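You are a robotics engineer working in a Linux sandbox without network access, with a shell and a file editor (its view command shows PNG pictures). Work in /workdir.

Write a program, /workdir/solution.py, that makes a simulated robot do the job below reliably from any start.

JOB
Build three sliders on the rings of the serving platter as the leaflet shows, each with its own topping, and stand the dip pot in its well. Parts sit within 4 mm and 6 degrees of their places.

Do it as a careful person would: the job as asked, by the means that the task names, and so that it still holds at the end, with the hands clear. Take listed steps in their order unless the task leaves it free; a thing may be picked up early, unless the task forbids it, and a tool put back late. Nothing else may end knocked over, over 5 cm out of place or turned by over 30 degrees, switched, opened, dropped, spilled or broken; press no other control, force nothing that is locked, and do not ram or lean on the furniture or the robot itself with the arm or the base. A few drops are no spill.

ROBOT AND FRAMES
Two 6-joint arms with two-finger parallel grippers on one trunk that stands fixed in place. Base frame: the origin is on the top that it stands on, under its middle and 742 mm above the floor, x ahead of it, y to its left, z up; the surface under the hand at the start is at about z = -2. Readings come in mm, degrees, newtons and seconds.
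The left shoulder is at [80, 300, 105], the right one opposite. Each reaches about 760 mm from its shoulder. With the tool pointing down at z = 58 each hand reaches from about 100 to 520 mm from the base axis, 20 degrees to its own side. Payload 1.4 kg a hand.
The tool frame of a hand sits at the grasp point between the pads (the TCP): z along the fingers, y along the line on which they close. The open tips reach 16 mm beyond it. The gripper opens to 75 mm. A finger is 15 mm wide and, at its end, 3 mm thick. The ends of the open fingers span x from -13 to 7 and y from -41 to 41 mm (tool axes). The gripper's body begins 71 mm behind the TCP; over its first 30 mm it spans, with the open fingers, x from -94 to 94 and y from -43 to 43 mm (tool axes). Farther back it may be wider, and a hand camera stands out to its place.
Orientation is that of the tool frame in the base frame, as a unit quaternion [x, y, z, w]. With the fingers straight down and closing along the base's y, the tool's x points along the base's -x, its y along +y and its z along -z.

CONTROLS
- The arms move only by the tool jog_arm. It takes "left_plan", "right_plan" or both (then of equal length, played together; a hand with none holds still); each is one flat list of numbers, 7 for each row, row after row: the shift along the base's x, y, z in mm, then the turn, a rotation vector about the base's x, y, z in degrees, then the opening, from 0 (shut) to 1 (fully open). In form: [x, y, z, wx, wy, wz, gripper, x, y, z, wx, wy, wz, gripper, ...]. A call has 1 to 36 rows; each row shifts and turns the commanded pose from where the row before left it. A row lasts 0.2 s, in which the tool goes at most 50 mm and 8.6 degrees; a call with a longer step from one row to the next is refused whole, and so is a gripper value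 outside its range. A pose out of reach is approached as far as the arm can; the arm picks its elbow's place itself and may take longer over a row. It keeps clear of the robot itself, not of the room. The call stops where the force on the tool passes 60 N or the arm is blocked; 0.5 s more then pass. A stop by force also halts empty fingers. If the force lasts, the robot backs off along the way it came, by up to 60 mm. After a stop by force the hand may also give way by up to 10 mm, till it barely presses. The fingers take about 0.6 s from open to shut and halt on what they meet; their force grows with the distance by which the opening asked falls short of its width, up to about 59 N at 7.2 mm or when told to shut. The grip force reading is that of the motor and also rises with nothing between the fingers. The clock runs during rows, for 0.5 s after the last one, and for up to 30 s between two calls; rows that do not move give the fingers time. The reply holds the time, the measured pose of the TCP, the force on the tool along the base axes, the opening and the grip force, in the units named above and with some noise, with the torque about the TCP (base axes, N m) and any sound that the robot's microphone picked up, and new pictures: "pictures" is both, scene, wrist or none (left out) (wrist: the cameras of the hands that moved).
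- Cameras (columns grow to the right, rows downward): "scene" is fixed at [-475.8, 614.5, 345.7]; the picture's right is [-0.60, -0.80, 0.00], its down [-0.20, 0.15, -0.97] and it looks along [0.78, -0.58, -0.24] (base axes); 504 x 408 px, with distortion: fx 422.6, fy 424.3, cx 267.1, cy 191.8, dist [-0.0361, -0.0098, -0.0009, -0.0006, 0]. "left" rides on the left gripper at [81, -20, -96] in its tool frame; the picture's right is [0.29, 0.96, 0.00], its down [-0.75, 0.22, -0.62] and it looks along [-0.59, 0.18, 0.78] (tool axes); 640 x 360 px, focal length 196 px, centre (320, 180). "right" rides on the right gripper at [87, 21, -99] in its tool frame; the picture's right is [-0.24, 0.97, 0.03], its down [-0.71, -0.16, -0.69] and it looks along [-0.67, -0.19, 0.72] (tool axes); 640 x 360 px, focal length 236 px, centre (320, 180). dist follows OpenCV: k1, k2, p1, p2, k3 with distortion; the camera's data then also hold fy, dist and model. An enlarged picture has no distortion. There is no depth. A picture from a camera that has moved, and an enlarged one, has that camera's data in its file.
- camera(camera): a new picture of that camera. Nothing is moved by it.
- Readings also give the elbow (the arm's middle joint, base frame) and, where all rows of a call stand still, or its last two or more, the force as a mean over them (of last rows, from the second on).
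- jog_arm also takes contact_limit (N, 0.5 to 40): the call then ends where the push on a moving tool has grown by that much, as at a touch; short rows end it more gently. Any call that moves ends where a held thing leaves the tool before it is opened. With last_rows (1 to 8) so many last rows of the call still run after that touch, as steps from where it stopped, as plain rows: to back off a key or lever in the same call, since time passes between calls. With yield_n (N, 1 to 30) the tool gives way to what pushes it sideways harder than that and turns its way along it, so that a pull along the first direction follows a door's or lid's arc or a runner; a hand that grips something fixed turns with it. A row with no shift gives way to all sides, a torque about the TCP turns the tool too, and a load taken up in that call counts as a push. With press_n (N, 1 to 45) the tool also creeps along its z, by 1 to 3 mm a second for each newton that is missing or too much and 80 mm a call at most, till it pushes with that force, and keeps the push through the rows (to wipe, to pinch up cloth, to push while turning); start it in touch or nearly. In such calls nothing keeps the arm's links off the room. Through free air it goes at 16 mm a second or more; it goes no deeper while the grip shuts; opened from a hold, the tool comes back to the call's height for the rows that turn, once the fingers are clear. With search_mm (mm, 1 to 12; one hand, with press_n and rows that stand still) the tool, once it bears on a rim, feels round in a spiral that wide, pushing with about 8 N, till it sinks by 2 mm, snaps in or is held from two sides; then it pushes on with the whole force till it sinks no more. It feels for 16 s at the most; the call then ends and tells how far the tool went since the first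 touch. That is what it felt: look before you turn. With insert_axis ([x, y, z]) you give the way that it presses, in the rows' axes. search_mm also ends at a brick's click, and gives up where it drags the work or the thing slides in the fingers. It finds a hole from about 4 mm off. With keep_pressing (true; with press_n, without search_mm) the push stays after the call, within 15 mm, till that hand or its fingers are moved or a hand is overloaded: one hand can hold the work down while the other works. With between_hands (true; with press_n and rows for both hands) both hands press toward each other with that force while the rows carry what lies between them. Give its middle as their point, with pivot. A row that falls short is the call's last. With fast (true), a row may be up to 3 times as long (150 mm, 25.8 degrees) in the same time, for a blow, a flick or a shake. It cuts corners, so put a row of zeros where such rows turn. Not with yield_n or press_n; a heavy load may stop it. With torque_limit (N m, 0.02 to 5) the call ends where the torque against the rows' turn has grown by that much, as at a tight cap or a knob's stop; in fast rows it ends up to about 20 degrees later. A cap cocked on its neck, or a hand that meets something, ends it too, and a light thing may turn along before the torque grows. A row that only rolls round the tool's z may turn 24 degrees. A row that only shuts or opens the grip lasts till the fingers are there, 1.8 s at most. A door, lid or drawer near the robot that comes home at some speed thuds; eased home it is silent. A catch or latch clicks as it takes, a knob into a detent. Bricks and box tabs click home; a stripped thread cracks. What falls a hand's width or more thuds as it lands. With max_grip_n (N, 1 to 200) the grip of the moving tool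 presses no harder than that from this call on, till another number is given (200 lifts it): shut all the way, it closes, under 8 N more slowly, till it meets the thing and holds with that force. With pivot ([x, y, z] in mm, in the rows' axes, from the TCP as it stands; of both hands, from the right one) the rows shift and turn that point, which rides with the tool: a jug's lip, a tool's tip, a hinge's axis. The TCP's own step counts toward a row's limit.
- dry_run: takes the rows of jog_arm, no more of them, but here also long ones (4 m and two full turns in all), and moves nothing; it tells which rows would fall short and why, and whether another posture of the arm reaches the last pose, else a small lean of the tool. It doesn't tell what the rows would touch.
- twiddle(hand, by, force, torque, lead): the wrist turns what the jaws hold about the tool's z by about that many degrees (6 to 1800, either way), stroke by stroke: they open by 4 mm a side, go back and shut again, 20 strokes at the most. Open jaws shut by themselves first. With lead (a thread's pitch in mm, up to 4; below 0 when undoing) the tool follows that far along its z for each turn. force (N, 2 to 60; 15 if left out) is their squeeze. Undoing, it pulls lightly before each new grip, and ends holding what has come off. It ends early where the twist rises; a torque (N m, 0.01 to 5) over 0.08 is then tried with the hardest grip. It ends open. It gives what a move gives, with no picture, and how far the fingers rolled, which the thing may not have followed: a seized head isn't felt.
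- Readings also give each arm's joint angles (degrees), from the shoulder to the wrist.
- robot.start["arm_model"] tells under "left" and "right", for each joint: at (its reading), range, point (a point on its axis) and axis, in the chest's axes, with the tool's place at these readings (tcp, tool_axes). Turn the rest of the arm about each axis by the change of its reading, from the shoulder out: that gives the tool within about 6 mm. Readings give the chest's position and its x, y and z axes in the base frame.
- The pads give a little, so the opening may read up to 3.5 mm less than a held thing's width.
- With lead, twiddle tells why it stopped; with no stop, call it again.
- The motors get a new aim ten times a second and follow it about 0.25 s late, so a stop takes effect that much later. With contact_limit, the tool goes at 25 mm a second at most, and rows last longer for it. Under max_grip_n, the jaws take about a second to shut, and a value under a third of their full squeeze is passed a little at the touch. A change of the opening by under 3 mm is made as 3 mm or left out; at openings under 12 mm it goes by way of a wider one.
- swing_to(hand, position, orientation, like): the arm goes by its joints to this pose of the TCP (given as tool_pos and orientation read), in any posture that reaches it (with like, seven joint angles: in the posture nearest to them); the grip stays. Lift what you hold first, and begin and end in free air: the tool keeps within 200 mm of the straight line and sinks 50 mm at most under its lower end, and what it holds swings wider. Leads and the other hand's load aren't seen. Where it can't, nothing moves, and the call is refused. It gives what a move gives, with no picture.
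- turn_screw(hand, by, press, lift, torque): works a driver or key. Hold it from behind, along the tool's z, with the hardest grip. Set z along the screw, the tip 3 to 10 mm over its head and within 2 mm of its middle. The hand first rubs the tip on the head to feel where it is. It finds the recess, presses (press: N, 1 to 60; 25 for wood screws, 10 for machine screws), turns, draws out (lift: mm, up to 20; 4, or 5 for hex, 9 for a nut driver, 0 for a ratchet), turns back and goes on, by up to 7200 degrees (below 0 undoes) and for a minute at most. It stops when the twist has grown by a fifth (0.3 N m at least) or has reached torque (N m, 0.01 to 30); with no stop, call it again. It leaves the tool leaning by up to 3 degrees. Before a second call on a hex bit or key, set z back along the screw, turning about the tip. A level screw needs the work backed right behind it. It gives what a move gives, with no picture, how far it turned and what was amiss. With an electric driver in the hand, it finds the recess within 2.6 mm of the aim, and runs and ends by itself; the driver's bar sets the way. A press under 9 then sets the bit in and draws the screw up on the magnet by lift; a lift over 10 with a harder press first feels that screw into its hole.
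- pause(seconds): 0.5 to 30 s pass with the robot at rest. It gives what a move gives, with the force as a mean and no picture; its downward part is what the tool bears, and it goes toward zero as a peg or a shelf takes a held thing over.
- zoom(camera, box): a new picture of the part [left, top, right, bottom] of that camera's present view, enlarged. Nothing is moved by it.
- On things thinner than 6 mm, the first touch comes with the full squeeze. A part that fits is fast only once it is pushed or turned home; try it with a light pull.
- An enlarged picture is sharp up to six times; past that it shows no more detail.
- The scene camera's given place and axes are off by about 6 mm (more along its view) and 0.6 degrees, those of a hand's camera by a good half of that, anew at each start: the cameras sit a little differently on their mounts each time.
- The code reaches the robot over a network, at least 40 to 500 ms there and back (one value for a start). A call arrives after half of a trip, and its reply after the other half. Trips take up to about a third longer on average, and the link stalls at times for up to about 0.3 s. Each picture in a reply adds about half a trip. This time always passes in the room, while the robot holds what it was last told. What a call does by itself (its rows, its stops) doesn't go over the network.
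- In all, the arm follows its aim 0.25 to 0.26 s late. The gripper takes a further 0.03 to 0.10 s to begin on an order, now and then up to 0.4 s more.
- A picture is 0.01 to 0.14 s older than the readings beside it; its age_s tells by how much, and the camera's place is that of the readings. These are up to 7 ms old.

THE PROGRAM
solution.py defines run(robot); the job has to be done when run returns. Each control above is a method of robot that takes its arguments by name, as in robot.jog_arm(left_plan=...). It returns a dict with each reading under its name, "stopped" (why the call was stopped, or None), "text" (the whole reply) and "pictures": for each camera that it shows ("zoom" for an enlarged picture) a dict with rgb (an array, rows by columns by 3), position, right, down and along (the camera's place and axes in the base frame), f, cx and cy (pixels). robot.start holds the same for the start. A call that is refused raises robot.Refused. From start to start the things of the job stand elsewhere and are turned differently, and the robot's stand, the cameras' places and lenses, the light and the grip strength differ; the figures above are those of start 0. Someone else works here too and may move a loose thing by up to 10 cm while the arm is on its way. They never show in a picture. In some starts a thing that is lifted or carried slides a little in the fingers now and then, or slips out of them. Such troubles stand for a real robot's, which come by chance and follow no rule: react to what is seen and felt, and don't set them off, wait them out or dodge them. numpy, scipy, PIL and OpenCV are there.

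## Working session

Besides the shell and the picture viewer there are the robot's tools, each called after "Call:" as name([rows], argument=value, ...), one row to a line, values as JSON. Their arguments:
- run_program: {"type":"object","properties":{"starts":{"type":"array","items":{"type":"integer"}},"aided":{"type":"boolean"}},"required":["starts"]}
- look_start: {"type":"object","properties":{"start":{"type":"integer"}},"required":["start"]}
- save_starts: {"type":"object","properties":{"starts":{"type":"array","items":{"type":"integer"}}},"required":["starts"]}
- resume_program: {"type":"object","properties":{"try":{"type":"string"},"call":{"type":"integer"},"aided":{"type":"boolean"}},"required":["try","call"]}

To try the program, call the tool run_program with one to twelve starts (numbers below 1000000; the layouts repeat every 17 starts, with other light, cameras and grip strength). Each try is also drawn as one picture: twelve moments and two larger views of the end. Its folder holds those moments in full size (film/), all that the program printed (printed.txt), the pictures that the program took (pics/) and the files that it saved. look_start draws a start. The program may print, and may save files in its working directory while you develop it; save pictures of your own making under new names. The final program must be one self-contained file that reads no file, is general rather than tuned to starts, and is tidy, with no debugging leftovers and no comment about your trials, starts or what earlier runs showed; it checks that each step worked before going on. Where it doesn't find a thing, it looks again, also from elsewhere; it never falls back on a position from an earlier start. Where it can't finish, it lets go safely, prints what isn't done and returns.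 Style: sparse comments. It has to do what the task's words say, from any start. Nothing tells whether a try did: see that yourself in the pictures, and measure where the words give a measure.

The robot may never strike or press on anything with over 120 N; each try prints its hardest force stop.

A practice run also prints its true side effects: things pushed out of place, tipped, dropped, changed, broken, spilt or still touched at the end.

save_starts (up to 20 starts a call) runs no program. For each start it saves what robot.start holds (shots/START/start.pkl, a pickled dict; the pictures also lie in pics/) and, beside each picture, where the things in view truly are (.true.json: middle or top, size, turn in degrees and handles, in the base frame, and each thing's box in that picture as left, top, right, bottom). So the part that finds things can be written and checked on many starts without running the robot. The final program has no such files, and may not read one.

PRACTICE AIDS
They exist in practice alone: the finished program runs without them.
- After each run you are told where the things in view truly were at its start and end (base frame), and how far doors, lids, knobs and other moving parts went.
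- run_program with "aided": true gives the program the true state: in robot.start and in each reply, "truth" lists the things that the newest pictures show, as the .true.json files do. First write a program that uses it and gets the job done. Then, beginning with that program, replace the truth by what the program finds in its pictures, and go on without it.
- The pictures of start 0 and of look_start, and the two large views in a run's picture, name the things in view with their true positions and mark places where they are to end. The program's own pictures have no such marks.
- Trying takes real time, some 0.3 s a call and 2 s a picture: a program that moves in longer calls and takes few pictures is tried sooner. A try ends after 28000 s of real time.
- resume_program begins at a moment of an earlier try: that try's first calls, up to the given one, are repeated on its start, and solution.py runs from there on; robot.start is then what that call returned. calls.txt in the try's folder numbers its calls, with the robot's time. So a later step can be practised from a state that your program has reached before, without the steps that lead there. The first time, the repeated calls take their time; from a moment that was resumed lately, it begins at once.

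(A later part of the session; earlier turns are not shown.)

Call:
run_program(starts=[0,1,3,10,11,12,13,14,15,16], aided=true)

```text
start 0: the program ran to its end; ended at 573 s after 450 calls; force stops 0; side effects: none; picture: runs/025_start0/film.png
truly, at the start (base frame, mm): serving platter middle [270.0, 80.0, 6.0], turned -17.0 degrees; bottom bun middle [213.0, 454.0, 9.0], turned -145.0 degrees; fried patty middle [320.0, 460.0, 8.0], turned -84.0 degrees; tomato slice middle [270.0, -280.0, 6.0], turned 22.0 degrees; sesame top bun middle [423.0, 320.0, 14.0], turned 149.0 degrees; bottom bun middle [204.0, 366.0, 9.0], turned 16.0 degrees; fried patty middle [328.0, 382.0, 8.0], turned -34.0 degrees; onion slice middle [308.0, -369.0, 6.0], turned -29.0 degrees; sesame top bun middle [375.0, -274.0, 14.0], turned -150.0 degrees; bottom bun middle [253.0, 291.0, 9.0], turned 72.0 degrees; fried patty middle [336.0, 304.0, 8.0], turned 16.0 degrees; pineapple slice middle [278.0, -215.0, 6.0], turned 21.0 degrees; sesame top bun middle [390.0, -349.0, 14.0], turned -59.0 degrees; dip pot middle [386.0, -179.0, 18.0], turned -52.0 degrees; cream tray middle [376.0, -276.0, 3.0], turned -79.0 degrees; white tray middle [314.0, 381.0, 3.0], turned -84.0 degrees
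truly, at the end (base frame, mm): serving platter middle [270.0, 80.0, 6.0], turned -17.0 degrees; bottom bun middle [262.0, 52.0, 22.0], turned 83.0 degrees; fried patty middle [261.0, 53.0, 36.0], turned 153.0 degrees; tomato slice middle [175.0, 77.0, 47.0], turned 50.0 degrees; sesame top bun middle [174.0, 78.0, 64.0], turned 82.0 degrees; bottom bun middle [175.0, 76.0, 22.0], turned -92.0 degrees; fried patty middle [175.0, 76.0, 36.0], turned -114.0 degrees; onion slice middle [261.0, 52.0, 47.0], turned 78.0 degrees; sesame top bun middle [260.0, 51.0, 65.0], turned -135.0 degrees; bottom bun middle [351.0, 24.0, 22.0], turned 1.0 degrees; fried patty middle [349.0, 25.0, 36.0], turned -29.0 degrees; pineapple slice middle [348.0, 25.0, 47.0], turned 48.0 degrees; sesame top bun middle [349.0, 26.0, 65.0], turned -13.0 degrees; dip pot middle [325.0, 108.0, 26.0], turned -16.0 degrees; white tray middle [314.0, 381.0, 3.0], turned -84.0 degrees; cream tray middle [376.0, -276.0, 3.0], turned -79.0 degrees
The platter is complete.

start 1: the program ran to its end; ended at 532 s after 413 calls; force stops 0; side effects: none; picture: runs/025_start1/film.png
truly, at the start (base frame, mm): serving platter middle [251.0, 17.0, 2.0], turned -44.0 degrees; bottom bun middle [255.0, 424.0, 5.0], turned 77.0 degrees; fried patty middle [345.0, 416.0, 4.0], turned -91.0 degrees; tomato slice middle [233.0, 242.0, 2.0], turned -155.0 degrees; sesame top bun middle [419.0, 279.0, 11.0], turned 18.0 degrees; bottom bun middle [253.0, 317.0, 5.0], turned 155.0 degrees; fried patty middle [344.0, 337.0, 4.0], turned -41.0 degrees; onion slice middle [254.0, -417.0, 2.0], turned -42.0 degrees; sesame top bun middle [337.0, -340.0, 11.0], turned 169.0 degrees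; bottom bun middle [237.0, -343.0, 5.0], turned -175.0 degrees; fried patty middle [342.0, 259.0, 4.0], turned 9.0 degrees; pineapple slice middle [260.0, -259.0, 2.0], turned 8.0 degrees; sesame top bun middle [338.0, -428.0, 11.0], turned -91.0 degrees; dip pot middle [372.0, -265.0, 15.0], turned 100.0 degrees; cream tray middle [341.0, -341.0, -2.0], turned -92.0 degrees; white tray middle [330.0, 338.0, -2.0], turned -91.0 degrees
truly, at the end (base frame, mm): serving platter middle [251.0, 17.0, 2.0], turned -44.0 degrees; bottom bun middle [156.0, 62.0, 19.0], turned -65.0 degrees; fried patty middle [156.0, 63.0, 34.0], turned 148.0 degrees; tomato slice middle [156.0, 62.0, 46.0], turned -144.0 degrees; sesame top bun middle [229.0, -8.0, 66.0], turned -41.0 degrees; bottom bun middle [227.0, -7.0, 19.0], turned 89.0 degrees; fried patty middle [299.0, -76.0, 34.0], turned -106.0 degrees; onion slice middle [228.0, -6.0, 47.0], turned 61.0 degrees; sesame top bun middle [156.0, 62.0, 66.0], turned -118.0 degrees; bottom bun middle [300.0, -74.0, 19.0], turned -94.0 degrees; fried patty middle [228.0, -7.0, 34.0], turned -55.0 degrees; pineapple slice middle [300.0, -75.0, 47.0], turned -9.0 degrees; sesame top bun middle [299.0, -76.0, 67.0], turned 28.0 degrees; dip pot middle [319.0, 16.0, 23.0], turned 144.0 degrees; white tray middle [330.0, 337.0, -2.0], turned -91.0 degrees; cream tray middle [341.0, -341.0, -2.0], turned -92.0 degrees
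The platter is complete.

start 3: the program ran to its end; ended at 179 s after 134 calls; force stops 0; side effects: none; picture: runs/025_start3/film.png
truly, at the start (base frame, mm): serving platter middle [344.0, -207.0, 9.0], turned 95.0 degrees; bottom bun middle [262.0, -552.0, 12.0], turned 62.0 degrees; fried patty middle [375.0, 190.0, 11.0], turned -90.0 degrees; tomato slice middle [279.0, 175.0, 8.0], turned -55.0 degrees; sesame top bun middle [349.0, -613.0, 18.0], turned -92.0 degrees; bottom bun middle [265.0, 96.0, 12.0], turned 63.0 degrees; fried patty middle [376.0, 108.0, 11.0], turned -40.0 degrees; onion slice middle [263.0, -622.0, 8.0], turned -38.0 degrees; sesame top bun middle [371.0, -542.0, 18.0], turned 102.0 degrees; bottom bun middle [300.0, 19.0, 12.0], turned -160.0 degrees; fried patty middle [376.0, 26.0, 11.0], turned 10.0 degrees; pineapple slice middle [258.0, -459.0, 9.0], turned 12.0 degrees; sesame top bun middle [463.0, 64.0, 18.0], turned 68.0 degrees; dip pot middle [373.0, -454.0, 22.0], turned 25.0 degrees; napkin middle [351.0, 369.0, 25.0], its own corners [[388.0, 415.0, 0.0], [227.0, 385.0, 8.0], [383.0, 299.0, 35.0], [473.0, 325.0, 2.0]], 21% lying open; cream tray middle [348.0, -538.0, 5.0], turned -88.0 degrees
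truly, at the end (base frame, mm): serving platter middle [344.0, -207.0, 9.0], turned 95.0 degrees; bottom bun middle [376.0, -205.0, 26.0], turned 127.0 degrees; fried patty middle [375.0, 190.0, 11.0], turned -90.0 degrees; tomato slice middle [279.0, 175.0, 8.0], turned -55.0 degrees; sesame top bun middle [349.0, -613.0, 18.0], turned -92.0 degrees; bottom bun middle [385.0, -304.0, 26.0], turned 1.0 degrees; fried patty middle [376.0, 108.0, 11.0], turned -40.0 degrees; onion slice middle [263.0, -622.0, 8.0], turned -38.0 degrees; sesame top bun middle [371.0, -542.0, 18.0], turned 102.0 degrees; bottom bun middle [369.0, -104.0, 26.0], turned 149.0 degrees; fried patty middle [376.0, 26.0, 11.0], turned 10.0 degrees; sesame top bun middle [463.0, 64.0, 18.0], turned 68.0 degrees; dip pot middle [295.0, -159.0, 30.0], turned 57.0 degrees; napkin middle [351.0, 369.0, 25.0], its own corners [[388.0, 415.0, 0.0], [227.0, 385.0, 8.0], [383.0, 299.0, 35.0], [473.0, 325.0, 2.0]], 21% lying open; white tray middle [361.0, 108.0, 5.0], turned -90.0 degrees; slider platter leaflet middle [625.0, -194.0, 132.0], turned -90.0 degrees
AttributeError: 'types.SimpleNamespace' object has no attribute 'part'

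start 10: the program ran to its end; ended at 635 s after 462 calls; force stops 0; side effects: none; picture: runs/025_start10/film.png
truly, at the start (base frame, mm): serving platter middle [286.0, -49.0, 2.0], turned -19.0 degrees; bottom bun middle [281.0, 330.0, 5.0], turned -122.0 degrees; fried patty middle [366.0, 334.0, 4.0], turned -92.0 degrees; tomato slice middle [237.0, -369.0, 2.0], turned 149.0 degrees; sesame top bun middle [432.0, 209.0, 11.0], turned 111.0 degrees; bottom bun middle [270.0, 258.0, 5.0], turned 98.0 degrees; fried patty middle [362.0, 252.0, 4.0], turned -42.0 degrees; onion slice middle [229.0, -455.0, 2.0], turned -42.0 degrees; sesame top bun middle [353.0, -370.0, 11.0], turned -89.0 degrees; bottom bun middle [261.0, 179.0, 5.0], turned -81.0 degrees; fried patty middle [359.0, 170.0, 4.0], turned 8.0 degrees; pineapple slice middle [236.0, -291.0, 2.0], turned 8.0 degrees; sesame top bun middle [333.0, -475.0, 11.0], turned 55.0 degrees; dip pot middle [339.0, -296.0, 16.0], turned -48.0 degrees; white tray middle [348.0, 252.0, -2.0], turned -92.0 degrees; cream tray middle [320.0, -377.0, -2.0], turned -92.0 degrees
truly, at the end (base frame, mm): serving platter middle [286.0, -49.0, 2.0], turned -19.0 degrees; bottom bun middle [274.0, -82.0, 20.0], turned 149.0 degrees; fried patty middle [275.0, -80.0, 36.0], turned 149.0 degrees; tomato slice middle [176.0, -48.0, 49.0], turned -140.0 degrees; sesame top bun middle [275.0, -82.0, 69.0], turned 54.0 degrees; bottom bun middle [176.0, -49.0, 20.0], turned 38.0 degrees; fried patty middle [176.0, -47.0, 36.0], turned -105.0 degrees; onion slice middle [273.0, -82.0, 49.0], turned 57.0 degrees; sesame top bun middle [177.0, -50.0, 69.0], turned -9.0 degrees; bottom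 bun middle [374.0, -115.0, 20.0], turned -114.0 degrees; fried patty middle [373.0, -116.0, 36.0], turned -21.0 degrees; pineapple slice middle [374.0, -115.0, 49.0], turned 76.0 degrees; sesame top bun middle [374.0, -115.0, 70.0], turned 169.0 degrees; dip pot middle [351.0, -20.0, 24.0], turned -45.0 degrees; cream tray middle [320.0, -377.0, -2.0], turned -92.0 degrees; napkin middle [351.0, 513.0, 18.0], its own corners [[390.0, 557.0, -7.0], [228.0, 536.0, 1.0], [379.0, 442.0, 28.0], [471.0, 463.0, -5.0]], 21% lying open
The platter is complete.

start 11: the program ran to its end; ended at 447 s after 398 calls; force stops 0; side effects: none; picture: runs/025_start11/film.png
truly, at the start (base frame, mm): serving platter middle [216.0, 120.0, 7.0], turned -170.0 degrees; bottom bun middle [250.0, 505.0, 10.0], turned -71.0 degrees; fried patty middle [332.0, 509.0, 9.0], turned -89.0 degrees; tomato slice middle [250.0, -224.0, 7.0], turned 125.0 degrees; sesame top bun middle [375.0, -132.0, 15.0], turned -150.0 degrees; bottom bun middle [257.0, 419.0, 10.0], turned -149.0 degrees; fried patty middle [333.0, 428.0, 9.0], turned -39.0 degrees; onion slice middle [282.0, -296.0, 7.0], turned -34.0 degrees; sesame top bun middle [389.0, -201.0, 15.0], turned 6.0 degrees; bottom bun middle [231.0, 357.0, 10.0], turned -92.0 degrees; fried patty middle [334.0, 346.0, 9.0], turned 11.0 degrees; pineapple slice middle [265.0, -134.0, 7.0], turned 16.0 degrees; sesame top bun middle [371.0, -295.0, 15.0], turned -40.0 degrees; dip pot middle [448.0, 367.0, 19.0], turned -150.0 degrees; cream tray middle [361.0, -206.0, 4.0], turned -84.0 degrees; white tray middle [319.0, 427.0, 4.0], turned -89.0 degrees
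truly, at the end (base frame, mm): serving platter middle [216.0, 120.0, 7.0], turned -170.0 degrees; bottom bun middle [210.0, 150.0, 23.0], turned -172.0 degrees; fried patty middle [300.0, 165.0, 36.0], turned -175.0 degrees; tomato slice middle [301.0, 165.0, 48.0], turned -173.0 degrees; sesame top bun middle [120.0, 133.0, 66.0], turned -117.0 degrees; bottom bun middle [119.0, 134.0, 23.0], turned 132.0 degrees; fried patty middle [211.0, 149.0, 37.0], turned -108.0 degrees; onion slice middle [210.0, 150.0, 48.0], turned 46.0 degrees; sesame top bun middle [212.0, 150.0, 66.0], turned 60.0 degrees; bottom bun middle [302.0, 164.0, 23.0], turned -160.0 degrees; fried patty middle [120.0, 135.0, 36.0], turned -47.0 degrees; pineapple slice middle [121.0, 135.0, 48.0], turned 69.0 degrees; sesame top bun middle [302.0, 168.0, 65.0], turned 61.0 degrees; dip pot middle [178.0, 71.0, 26.0], turned 140.0 degrees; white tray middle [319.0, 427.0, 4.0], turned -89.0 degrees; cream tray middle [361.0, -206.0, 4.0], turned -84.0 degrees
The platter is complete.

start 12: the program ran to its end; ended at 591 s after 501 calls; force stops 0; side effects: none; picture: runs/025_start12/film.png
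truly, at the start (base frame, mm): serving platter middle [219.0, 63.0, -1.0], turned -179.0 degrees; bottom bun middle [182.0, 366.0, 2.0], turned 171.0 degrees; fried patty middle [295.0, 389.0, 1.0], turned -83.0 degrees; tomato slice middle [266.0, -328.0, -1.0], turned 49.0 degrees; sesame top bun middle [369.0, -219.0, 8.0], turned -72.0 degrees; bottom bun middle [218.0, 307.0, 2.0], turned 128.0 degrees; fried patty middle [306.0, 311.0, 1.0], turned -33.0 degrees; onion slice middle [262.0, -392.0, -1.0], turned -40.0 degrees; sesame top bun middle [366.0, -377.0, 8.0], turned 14.0 degrees; bottom bun middle [190.0, 217.0, 2.0], turned -114.0 degrees; fried patty middle [316.0, 232.0, 1.0], turned 17.0 degrees; pineapple slice middle [261.0, -233.0, -1.0], turned 10.0 degrees; sesame top bun middle [395.0, 280.0, 8.0], turned -72.0 degrees; dip pot middle [375.0, -311.0, 12.0], turned -174.0 degrees; cream tray middle [347.0, -312.0, -4.0], turned -90.0 degrees; white tray middle [292.0, 309.0, -4.0], turned -83.0 degrees
truly, at the end (base frame, mm): serving platter middle [219.0, 63.0, -1.0], turned -179.0 degrees; bottom bun middle [314.0, 95.0, 16.0], turned 64.0 degrees; fried patty middle [314.0, 95.0, 31.0], turned -171.0 degrees; tomato slice middle [314.0, 95.0, 43.0], turned 73.0 degrees; sesame top bun middle [316.0, 97.0, 62.0], turned -90.0 degrees; bottom bun middle [120.0, 95.0, 16.0], turned 53.0 degrees; fried patty middle [120.0, 92.0, 31.0], turned -87.0 degrees; sesame top bun middle [120.0, 92.0, 63.0], turned 97.0 degrees; bottom bun middle [217.0, 93.0, 16.0], turned -178.0 degrees; fried patty middle [217.0, 93.0, 31.0], turned 11.0 degrees; pineapple slice middle [120.0, 93.0, 43.0], turned 54.0 degrees; sesame top bun middle [219.0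, 93.0, 62.0], turned -120.0 degrees; dip pot middle [170.0, 17.0, 20.0], turned -143.0 degrees; white tray middle [292.0, 309.0, -4.0], turned -83.0 degrees; cream tray middle [347.0, -312.0, -4.0], turned -90.0 degrees; napkin middle [274.0, 577.0, 16.0], its own corners [[307.0, 627.0, -9.0], [149.0, 583.0, -2.0], [312.0, 511.0, 26.0], [399.0, 545.0, -7.0]], 21% lying open
The platter is complete.

start 13: the program ran to its end; ended at 626 s after 475 calls; force stops 0; side effects: none; picture: runs/025_start13/film.png
truly, at the start (base frame, mm): serving platter middle [274.0, 179.0, 0.0], turned 171.0 degrees; bottom bun middle [255.0, -236.0, 3.0], turned -117.0 degrees; fried patty middle [442.0, 510.0, 2.0], turned -97.0 degrees; tomato slice middle [337.0, 532.0, 0.0], turned -7.0 degrees; sesame top bun middle [361.0, -152.0, 9.0], turned -139.0 degrees; bottom bun middle [322.0, 453.0, 3.0], turned 153.0 degrees; fried patty middle [433.0, 430.0, 2.0], turned -47.0 degrees; onion slice middle [244.0, -306.0, 0.0], turned -48.0 degrees; sesame top bun middle [376.0, -232.0, 9.0], turned 114.0 degrees; bottom bun middle [332.0, 355.0, 3.0], turned 67.0 degrees; fried patty middle [423.0, 350.0, 2.0], turned 3.0 degrees; pineapple slice middle [266.0, -147.0, 0.0], turned 2.0 degrees; sesame top bun middle [503.0, 346.0, 9.0], turned 105.0 degrees; dip pot middle [355.0, -303.0, 13.0], turned 34.0 degrees; cream tray middle [341.0, -238.0, -3.0], turned -98.0 degrees; white tray middle [419.0, 432.0, -3.0], turned -97.0 degrees
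truly, at the end (base frame, mm): serving platter middle [274.0, 179.0, 0.0], turned 171.0 degrees; bottom bun middle [280.0, 209.0, 17.0], turned -108.0 degrees; fried patty middle [278.0, 208.0, 32.0], turned 174.0 degrees; tomato slice middle [375.0, 196.0, 43.0], turned -96.0 degrees; sesame top bun middle [280.0, 211.0, 62.0], turned -107.0 degrees; bottom bun middle [184.0, 223.0, 17.0], turned 122.0 degrees; fried patty middle [183.0, 226.0, 32.0], turned -46.0 degrees; onion slice middle [277.0, 210.0, 44.0], turned 41.0 degrees; sesame top bun middle [378.0, 195.0, 62.0], turned -166.0 degrees; bottom bun middle [375.0, 195.0, 17.0], turned 27.0 degrees; fried patty middle [375.0, 196.0, 31.0], turned -23.0 degrees; pineapple slice middle [184.0, 225.0, 44.0], turned 76.0 degrees; sesame top bun middle [183.0, 225.0, 63.0], turned 100.0 degrees; dip pot middle [219.0, 143.0, 21.0], turned 85.0 degrees; cream tray middle [341.0, -238.0, -3.0], turned -98.0 degrees; white tray middle [419.0, 432.0, -3.0], turned -97.0 degrees
The platter is complete.

start 14: the program ran to its end; ended at 615 s after 466 calls; force stops 0; side effects: none; picture: runs/025_start14/film.png
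truly, at the start (base frame, mm): serving platter middle [344.0, 14.0, 3.0], turned -171.0 degrees; bottom bun middle [297.0, 397.0, 5.0], turned 73.0 degrees; fried patty middle [406.0, 374.0, 4.0], turned -97.0 degrees; tomato slice middle [283.0, -370.0, 2.0], turned 17.0 degrees; sesame top bun middle [388.0, -308.0, 12.0], turned 75.0 degrees; bottom bun middle [300.0, 312.0, 5.0], turned 49.0 degrees; fried patty middle [397.0, 295.0, 4.0], turned -47.0 degrees; onion slice middle [263.0, -457.0, 2.0], turned -46.0 degrees; sesame top bun middle [385.0, -391.0, 12.0], turned -54.0 degrees; bottom bun middle [286.0, 236.0, 5.0], turned -118.0 degrees; fried patty middle [387.0, 215.0, 4.0], turned 3.0 degrees; pineapple slice middle [279.0, -298.0, 3.0], turned 4.0 degrees; sesame top bun middle [379.0, -469.0, 12.0], turned 109.0 degrees; dip pot middle [471.0, 210.0, 16.0], turned 148.0 degrees; white tray middle [382.0, 297.0, -1.0], turned -97.0 degrees; cream tray middle [356.0, -386.0, -1.0], turned -96.0 degrees
truly, at the end (base frame, mm): serving platter middle [344.0, 14.0, 3.0], turned -171.0 degrees; bottom bun middle [340.0, 45.0, 20.0], turned -42.0 degrees; fried patty middle [439.0, 62.0, 36.0], turned 159.0 degrees; tomato slice middle [440.0, 62.0, 48.0], turned 93.0 degrees; sesame top bun middle [339.0, 47.0, 68.0], turned 179.0 degrees; bottom bun middle [441.0, 60.0, 20.0], turned 14.0 degrees; fried patty middle [239.0, 30.0, 36.0], turned -102.0 degrees; onion slice middle [340.0, 45.0, 49.0], turned 66.0 degrees; sesame top bun middle [237.0, 31.0, 69.0], turned 46.0 degrees; bottom bun middle [239.0, 29.0, 20.0], turned -159.0 degrees; fried patty middle [338.0, 46.0, 36.0], turned -35.0 degrees; pineapple slice middle [237.0, 32.0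, 49.0], turned 108.0 degrees; sesame top bun middle [440.0, 62.0, 68.0], turned -148.0 degrees; dip pot middle [300.0, -39.0, 25.0], turned 106.0 degrees; cream tray middle [356.0, -386.0, -1.0], turned -96.0 degrees; white tray middle [382.0, 297.0, -1.0], turned -97.0 degrees
The platter is complete.

start 15: the program ran to its end; ended at 527 s after 414 calls; force stops 0; side effects: none; picture: runs/025_start15/film.png
truly, at the start (base frame, mm): serving platter middle [285.0, 145.0, 4.0], turned -168.0 degrees; bottom bun middle [240.0, 404.0, 7.0], turned 93.0 degrees; fried patty middle [323.0, 500.0, 6.0], turned -83.0 degrees; tomato slice middle [224.0, 471.0, 4.0], turned -102.0 degrees; sesame top bun middle [418.0, -119.0, 13.0], turned -75.0 degrees; bottom bun middle [304.0, -212.0, 7.0], turned 43.0 degrees; fried patty middle [333.0, 417.0, 6.0], turned -33.0 degrees; onion slice middle [318.0, -304.0, 4.0], turned -33.0 degrees; sesame top bun middle [420.0, -215.0, 13.0], turned -168.0 degrees; bottom bun middle [253.0, 324.0, 7.0], turned 45.0 degrees; fried patty middle [344.0, 334.0, 6.0], turned 17.0 degrees; pineapple slice middle [297.0, -138.0, 4.0], turned 17.0 degrees; sesame top bun middle [422.0, -302.0, 13.0], turned 153.0 degrees; dip pot middle [450.0, 372.0, 17.0], turned 162.0 degrees; cream tray middle [397.0, -210.0, 1.0], turned -83.0 degrees; white tray middle [318.0, 415.0, 1.0], turned -83.0 degrees
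truly, at the end (base frame, mm): serving platter middle [285.0, 145.0, 4.0], turned -168.0 degrees; fried patty middle [377.0, 196.0, 36.0], turned -168.0 degrees; sesame top bun middle [277.0, 175.0, 67.0], turned -66.0 degrees; bottom bun middle [279.0, 177.0, 21.0], turned 79.0 degrees; fried patty middle [279.0, 176.0, 36.0], turned -83.0 degrees; bottom bun middle [374.0, 194.0, 21.0], turned 50.0 degrees; sesame top bun middle [375.0, 196.0, 67.0], turned -78.0 degrees; white tray middle [318.0, 415.0, 1.0], turned -83.0 degrees; napkin middle [292.0, 671.0, 20.0], its own corners [[324.0, 721.0, -5.0], [167.0, 674.0, 3.0], [331.0, 606.0, 31.0], [418.0, 641.0, -3.0]], 21% lying open; cream tray middle [397.0, -210.0, 1.0], turned -83.0 degrees
The platter is complete.

start 16: the program ran to its end; ended at 733 s after 484 calls; force stops 0; side effects: none; picture: runs/025_start16/film.png
truly, at the start (base frame, mm): serving platter middle [307.0, 63.0, 3.0], turned 9.0 degrees; bottom bun middle [185.0, 473.0, 5.0], turned -85.0 degrees; fried patty middle [304.0, 469.0, 4.0], turned -85.0 degrees; tomato slice middle [251.0, -232.0, 2.0], turned -63.0 degrees; sesame top bun middle [345.0, -149.0, 11.0], turned -88.0 degrees; bottom bun middle [193.0, 391.0, 5.0], turned 131.0 degrees; fried patty middle [311.0, 391.0, 4.0], turned -35.0 degrees; onion slice middle [255.0, -310.0, 2.0], turned -37.0 degrees; sesame top bun middle [396.0, 359.0, 11.0], turned 31.0 degrees; bottom bun middle [228.0, 315.0, 5.0], turned -125.0 degrees; fried patty middle [317.0, 313.0, 4.0], turned 15.0 degrees; pineapple slice middle [247.0, -154.0, 3.0], turned 13.0 degrees; sesame top bun middle [373.0, -296.0, 11.0], turned 31.0 degrees; dip pot middle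 [327.0, -216.0, 15.0], turned 17.0 degrees; cream tray middle [335.0, -228.0, -1.0], turned -87.0 degrees; white tray middle [297.0, 390.0, -1.0], turned -85.0 degrees
truly, at the end (base frame, mm): serving platter middle [307.0, 63.0, 3.0], turned 9.0 degrees; bottom bun middle [212.0, 14.0, 20.0], turned -148.0 degrees; fried patty middle [409.0, 47.0, 35.0], turned 171.0 degrees; sesame top bun middle [410.0, 47.0, 67.0], turned -111.0 degrees; bottom bun middle [312.0, 29.0, 20.0], turned 25.0 degrees; fried patty middle [215.0, 14.0, 35.0], turned -109.0 degrees; sesame top bun middle [311.0, 31.0, 66.0], turned -21.0 degrees; bottom bun middle [412.0, 46.0, 20.0], turned 141.0 degrees; fried patty middle [312.0, 31.0, 35.0], turned -57.0 degrees; pineapple slice middle [411.0, 46.0, 47.0], turned 45.0 degrees; sesame top bun middle [214.0, 15.0, 66.0], turned 96.0 degrees; dip pot middle [347.0, 116.0, 24.0], turned 47.0 degrees; white tray middle [299.0, 389.0, -1.0], turned -85.0 degrees; cream tray middle [334.0, -228.0, -1.0], turned -87.0 degrees; napkin middle [291.0, 661.0, 19.0], its own corners [[326.0, 709.0, -6.0], [167.0, 671.0, 2.0], [327.0, 593.0, 29.0], [415.0, 624.0, -4.0]], 21% lying open
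The platter is complete.
```

```bash
cd /workdir && export OMP_NUM_THREADS=1 OPENBLAS_NUM_THREADS=1; python3 dev/ev.py runs/025_start*; grep -v 'settle\|travel' runs/025_start3/out.txt | tail -40 | cut -c1-200; python3 dev/pl2.py -v runs/025_start*
```

```text
025_start0 | The platter is complete. | plans 16 stock 1 moved 0 found 1 shift 0 !! 0 notseen 0 t 573.1
      bot 1.9 fri 1.9 tom 0.9 ses 1.0 | bot 0.8 fri 1.5 oni 0.5 ses 1.4 | bot 3.6 fri 1.4 pin 0.5 ses 1.7 | dip 2.0
025_start1 | The platter is complete. | plans 14 stock 1 moved 0 found 0 shift 0 !! 0 notseen 0 t 531.5
      bot 1.5 fri 1.7 tom 1.5 ses 1.5 | bot 1.5 fri 0.7 oni 0.6 ses 1.7 | bot 1.1 fri 1.1 pin 0.7 ses 1.1 | dip 1.8
025_start10 | The platter is complete. | plans 16 stock 1 moved 1 found 0 shift 0 !! 0 notseen 0 t 634.9
      bot 1.8 fri 1.2 tom 1.1 ses 2.4 | bot 1.1 fri 1.3 oni 2.0 ses 0.7 | bot 1.3 fri 1.1 pin 1.3 ses 1.3 | dip 1.7
025_start11 | The platter is complete. | plans 14 stock 1 moved 0 found 0 shift 0 !! 0 notseen 0 t 446.8
      bot 2.3 fri 0.1 tom 1.0 ses 3.5 | bot 1.0 fri 0.5 oni 1.0 ses 1.3 | bot 2.7 fri 2.1 pin 1.5 ses 1.8 | dip 1.0
025_start12 | The platter is complete. | plans 17 stock 1 moved 0 found 1 shift 0 !! 2 notseen 0 t 590.7
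      bot 1.7 fri 1.7 tom 1.7 ses 1.3 | bot 2.3 fri 2.3 oni 1.6 ses 1.9 | bot 2.8 fri 2.4 pin 2.1 ses 2.4 | dip 2.2
025_start13 | The platter is complete. | plans 15 stock 2 moved 0 found 0 shift 0 !! 0 notseen 0 t 625.6
      bot 1.2 fri 1.4 tom 1.4 ses 4.2 | bot 1.7 fri 2.5 oni 2.0 ses 1.3 | bot 2.3 fri 1.3 pin 0.3 ses 1.2 | dip 1.0
025_start14 | The platter is complete. | plans 15 stock 4 moved 0 found 0 shift 0 !! 0 notseen 0 t 614.9
      bot 3.6 fri 0.8 tom 1.5 ses 1.5 | bot 2.3 fri 1.2 oni 2.3 ses 0.2 | bot 2.2 fri 1.2 pin 2.0 ses 1.8 | dip 1.3
025_start15 | The platter is complete. | plans 15 stock 1 moved 0 found 0 shift 0 !! 0 notseen 0 t 526.6
      bot 3.0 fri 3.1 tom 3.5 ses 1.3 | bot 0.8 fri 0.9 oni 1.4 ses 2.1 | bot 1.4 fri 0.5 pin 1.9 ses 1.5 | dip 2.5
025_start16 | The platter is complete. | plans 17 stock 1 moved 0 found 3 shift 0 !! 0 notseen 0 t 733.3
      bot 3.7 fri 1.8 tom 2.9 ses 1.5 | bot 2.1 fri 0.1 oni 1.3 ses 1.1 | bot 3.2 fri 0.6 pin 2.2 ses 1.3 | dip 2.0
025_start3 | AttributeError: 'types.SimpleNamespace' object has no attribute 'part' | plans 4 stock 1 moved 0 found 0 shift 5 !! 0 notseen 0 t 178.0
      bot 0.8 | bot 1.1 | bot 1.3 | dip 2.5
   shifted patty [ 8.1 -1.6  7.9] 198
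   look 45 ['top', 'pla', 'pat'] absent [] [-0.4  0.4 -0.2] 1.0259
   inspect 46 bottom bun True [-0.3 -0.1  0.1] [-0.3  0.5 -0.2]
   placed bottom bun (array([-0.1,  0.2, -0. ]), array([ 0.1, -0. ]))
PLAN bottom bun [ 97. -32.   0.] right [307.6  18.5   3.3] tilt 0 turn 0 cost 0.3 None
   shifted patty [-3.4  4.4 19.4] 186
   look 47 ['pat', 'bot', 'pat', 'pla', 'pat'] absent [] [-0.1 -0.5  0. ] 1.0278
   inspect 48 bottom bun True [ 0.1  0.  -0. ] [-0.2 -0.5  0.2]
   inspect 49 bottom bun True [-0.2 -0.   0.1] [ 0.4  0.1 -0. ]
   inspect 50 bottom bun True [ 0.  -0.1  0.1] [-0.1  0.3  0. ]
   width bottom bun -5.2
   held [-1.5 -0.  19.4] raw [-1.  -0.   0.5] [ 0. -0.  0.] [1.0, 1.0] 54.4
   held [-1.5 -0.  19.4] raw [-0.  -0.   0.1] [ 0. -0.  0.] [1.0, 1.0] 54.4
   look 53 ['pat', 'top', 'pla'] absent [] [-0.1 -0.3 -0.1] 1.0299
   held [-1.5 -0.  19.4] raw [ 0.3  0.  -0.2] [-0.  0. -0.] [1.0, 1.0] 54.4
   look 55 ['top', 'pla'] absent [] [-0.  -0.3  0.4] 1.0302
   held [-1.5 -0.  19.4] raw [ 0.3  0.  -0.2] [-0.  0. -0.] [1.0, 1.0] 54.4
   look 57 ['pat', 'top', 'pla'] absent [] [ 0.2 -0.5 -0.1] 1.0308
   inspect 58 bottom bun True [ 1.1  0.4 -0.1] [ 0.2 -0.5 -0.1]
   placed bottom bun (array([ 0.3, -0.9,  0. ]), array([ 0.1, -0.1]))
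Traceback (most recent call last):
  File "solution.py", line 1395, in run
    try: _run(_Spy(robot))
         ~~~~^^^^^^^^^^^^^
  File "solution.py", line 1354, in run
    job.build()
    ~~~~~~~~~^^
  File "solution.py", line 1341, in build
    self.serve(min(self.undone(), key=urgency))
    ~~~~~~~~~~^^^^^^^^^^^^^^^^^^^^^^^^^^^^^^^^^
  File "solution.py", line 1309, in serve
    plan = self.choose(kind, point, avoid)
  File "solution.py", line 1295, in choose
    plan = min((self.planner.route(part, spot, avoid) for part in loose),
  File "solution.py", line 1296, in <lambda>
    key=lambda plan: plan.cost - 50 * (plan.part.rest is not ON_TRAY))
                                       ^^^^^^^^^
AttributeError: 'types.SimpleNamespace' object has no attribute 'part'

025_start0 20 dip -1.7,1.1(-1.3,0.7); 35 bot 3.8,1.7(5.3,-0.3); 47 bot -3.3,1.6(-2.2,-0.4); 59 bot -0.1,0.8(0.3,0.5); 71 bot -1.7,-0.9(-1.9,0.1); 83 pat -1.1,0.9(-1.2,-0.8); 95 pat -1.7,-0.9(-1.5,-0.1); 107 pat 1.3,0.7(0.6,-0.0); 119 tom 0.8,2.9(0.7,2.2); 131 tom -0.8,-0.4(-0.1,0.5); 143 oni -0.3,0.5(0.1,1.0); 155 pin -1.6,-0.5(0.5,0.8); 167 top 0.5,-0.9(1.3,-0.8); 179 top 1.1,0.9(1.7,0.6); 191 top -1.6,-0.5(-0.1,0.0)
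025_start1 20 dip -1.7,-0.5(-1.4,0.1); 32 bot -1.1,0.2(-2.3,0.5); 44 bot -1.1,0.2(-1.7,0.7); 56 bot 0.1,-1.5(-0.2,-0.6); 68 bot 0.4,-1.4(-0.8,-0.8); 80 pat -0.7,-0.9(1.2,-0.7); 92 pat -0.3,-0.6(0.2,-1.2); 104 pat 1.4,-1.0(1.5,-0.8); 116 tom 0.4,-1.4(0.2,-1.2); 128 oni -0.2,0.5(0.6,0.6); 140 pin -0.4,-0.5(-0.6,0.7); 152 top 0.5,1.4(0.9,0.4); 164 top -1.7,-0.2(0.6,-0.3); 176 top 1.0,-0.6(1.2,-0.3)
025_start10 20 dip -1.6,0.4(-2.0,0.7); 32 bot -1.1,-0.7(-0.1,0.4); 44 bot -0.2,-1.1(0.0,-1.3); 56 bot -1.0,-1.4(-0.7,-0.6); 68 pat -3.0,0.6(-2.3,-0.8); 80 pat 0.3,-1.0(1.1,-0.0); 92 pat 0.9,-0.8(0.7,-0.6); 104 pat 1.1,0.7(0.9,0.4); 117 tom 1.7,0.4(1.2,-0.1); 129 pin -1.1,-0.7(0.6,0.3); 141 oni 1.8,0.9(1.0,1.4); 153 top 2.1,1.3(2.2,0.5); 165 top -2.3,-0.8(-1.7,0.0); 177 top -0.7,-0.3(0.6,-0.9); 189 top -1.1,-0.7(0.3,-0.3)
025_start11 20 dip -0.3,-0.9(-2.4,-0.2); 32 bot 2.0,-1.8(-0.6,-1.5); 44 bot 1.0,-0.1(-0.1,-0.7); 56 bot -2.3,-0.0(-2.0,-0.6); 68 pat 2.1,-0.4(0.7,-0.6); 80 pat -0.4,-0.2(-0.9,-0.4); 92 pat -0.1,-0.1(0.6,-0.6); 104 tom -0.4,-1.0(2.5,0.7); 118 pin -1.3,0.6(-0.3,0.0); 130 oni -0.3,1.0(0.7,1.3); 142 top 0.6,1.7(2.0,0.6); 154 top -0.9,-0.9(0.1,-0.6); 166 top -3.5,-0.5(-1.1,0.5)
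025_start12 20 dip 2.0,1.1(0.4,0.6); 32 bot -1.1,-1.0(-0.4,-1.1); 44 bot 2.0,-1.1(1.1,0.1); 56 bot -0.5,-2.2(-1.2,-1.6); 75 pat 0.4,-2.3(0.1,-1.1); 87 pat -0.5,-2.2(0.6,-1.4); 99 pat 0.3,-0.9(1.4,-1.0); 111 pin -0.6,2.2(0.1,0.9); 123 tom -3.3,-0.5(-2.7,-0.0); 135 tom -0.3,-1.6(0.3,-1.8); 147 oni 1.3,1.0(0.9,0.4); 159 top 2.6,2.7(2.1,1.2); 171 top 1.4,1.9(1.6,0.8); 183 top 1.1,-1.0(3.2,-0.5); 195 top -1.7,-0.7(0.1,0.1); 207 top -1.1,-0.7(0.5,0.1)
025_start13 26 dip 0.7,0.6(0.3,1.1); 38 bot 0.1,-2.3(-0.2,-1.7); 50 bot -1.2,-0.3(0.0,-0.7); 62 bot -0.2,-1.1(-0.9,-1.3); 74 pat 1.1,0.7(1.2,1.2); 86 pat -0.5,-1.2(-0.6,-0.9); 98 pat -0.9,1.1(0.4,0.2); 110 pin 0.2,-0.3(-0.0,-0.0); 122 tom -0.9,1.1(0.6,-0.1); 134 oni 0.1,2.1(1.1,1.8); 146 top 1.1,-0.3(0.9,-0.1); 170 top -0.7,1.0(0.2,0.8); 194 top -4.1,1.0(-2.1,0.6)
025_start14 38 dip 0.9,-0.9(-0.6,-0.5); 50 bot -2.8,-2.2(-0.9,-2.1); 62 bot -1.9,-1.0(-1.7,-0.0); 74 bot -2.2,-0.6(-1.5,-0.2); 86 pat -1.1,-0.5(-1.0,-0.0); 98 pat -0.1,-1.2(0.6,-1.2); 110 pat -0.7,-0.5(-0.3,-1.3); 122 tom 1.1,-0.1(2.2,1.0); 134 tom -1.5,0.0(-0.5,-0.3); 146 oni -1.7,1.1(-1.0,2.1); 158 oni -2.2,-0.6(-1.4,-1.0); 170 pin 0.1,2.0(-0.6,0.9); 182 top -0.4,-1.5(2.1,0.6); 194 top 1.0,1.5(0.4,1.0); 206 top -0.2,-0.2(0.3,1.1)
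025_start15 20 dip 1.3,-2.1(-1.0,-0.9); 32 bot -0.8,-3.0(0.9,-1.7); 44 bot -0.7,-1.2(-1.4,-0.1); 56 bot -0.7,-0.5(-0.7,0.2); 68 pat 0.1,-0.5(-0.6,-0.5); 80 pat -0.9,-0.2(-0.3,-0.0); 92 pat -3.0,-0.5(-1.8,-0.1); 104 tom -2.8,-2.2(-0.3,-1.4); 116 oni 1.1,0.9(0.9,1.6); 128 pin 1.6,1.1(1.3,0.4); 140 top 0.6,1.3(1.2,0.7); 152 top 2.0,0.5(2.3,0.6); 178 top -1.2,-0.6(-1.0,-0.2)
025_start16 20 dip -0.5,1.9(-0.7,1.2); 32 bot -3.2,0.5(-2.6,-1.0); 44 bot -2.1,2.5(-1.8,1.4); 56 bot -1.5,-1.4(-1.0,-1.7); 84 bot -0.1,-3.7(0.4,-2.1); 96 pat -1.4,-1.0(-1.3,-0.3); 108 pat 0.7,0.6(0.9,-0.5); 120 pat 0.2,0.6(0.6,-1.1); 132 pin -2.0,1.0(-0.3,-0.5); 144 oni -1.3,-0.2(-0.8,0.2); 156 tom 2.5,1.4(1.4,0.6); 168 top 1.2,0.9(-0.5,0.9); 186 top 0.6,-0.8(1.0,-1.0); 198 top -1.2,-0.4(0.7,0.1)
025_start3 20 dip -1.5,1.9(-2.1,1.1); 32 bot 0.4,-0.7(-0.7,-0.1); 44 bot 0.9,-0.6(0.2,-0.0); 56 bot -1.0,0.9(-0.9,0.4)
dip pot    10 true/meas/diff mean [-0.2  0.3 -1.1  0.4 -0.9  0.1] sd [1.3 1.3 0.9 0.7 0.9 0.7] max 2.5
bottom bun 33 true/meas/diff mean [-0.6 -0.7 -0.6 -0.5  0.   0.2] sd [1.5 1.3 1.4 0.9 1.  0.9] max 4.1
patty      28 true/meas/diff mean [-0.2 -0.4  0.1 -0.5  0.3 -0.1] sd [1.2 0.9 1.  0.6 0.7 0.8] max 3.1
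tomato     12 true/meas/diff mean [-0.3 -0.1  0.4 -0.   0.7  0.1] sd [1.7 1.4 1.3 1.1 1.1 0.8] max 3.5
onion      10 true/meas/diff mean [-0.2  0.7  0.2  0.9  0.4  0.2] sd [1.3 0.7 0.9 0.9 0.6 0.5] max 2.3
pineapple   9 true/meas/diff mean [-0.6  0.5  0.1  0.4  0.6 -0.2] sd [1.  1.  0.6 0.5 1.  1.1] max 2.3
top bun    30 true/meas/diff mean [-0.2  0.2  0.7  0.2  0.9  0.1] sd [1.6 1.1 1.2 0.6 1.  0.8] max 4.2
```

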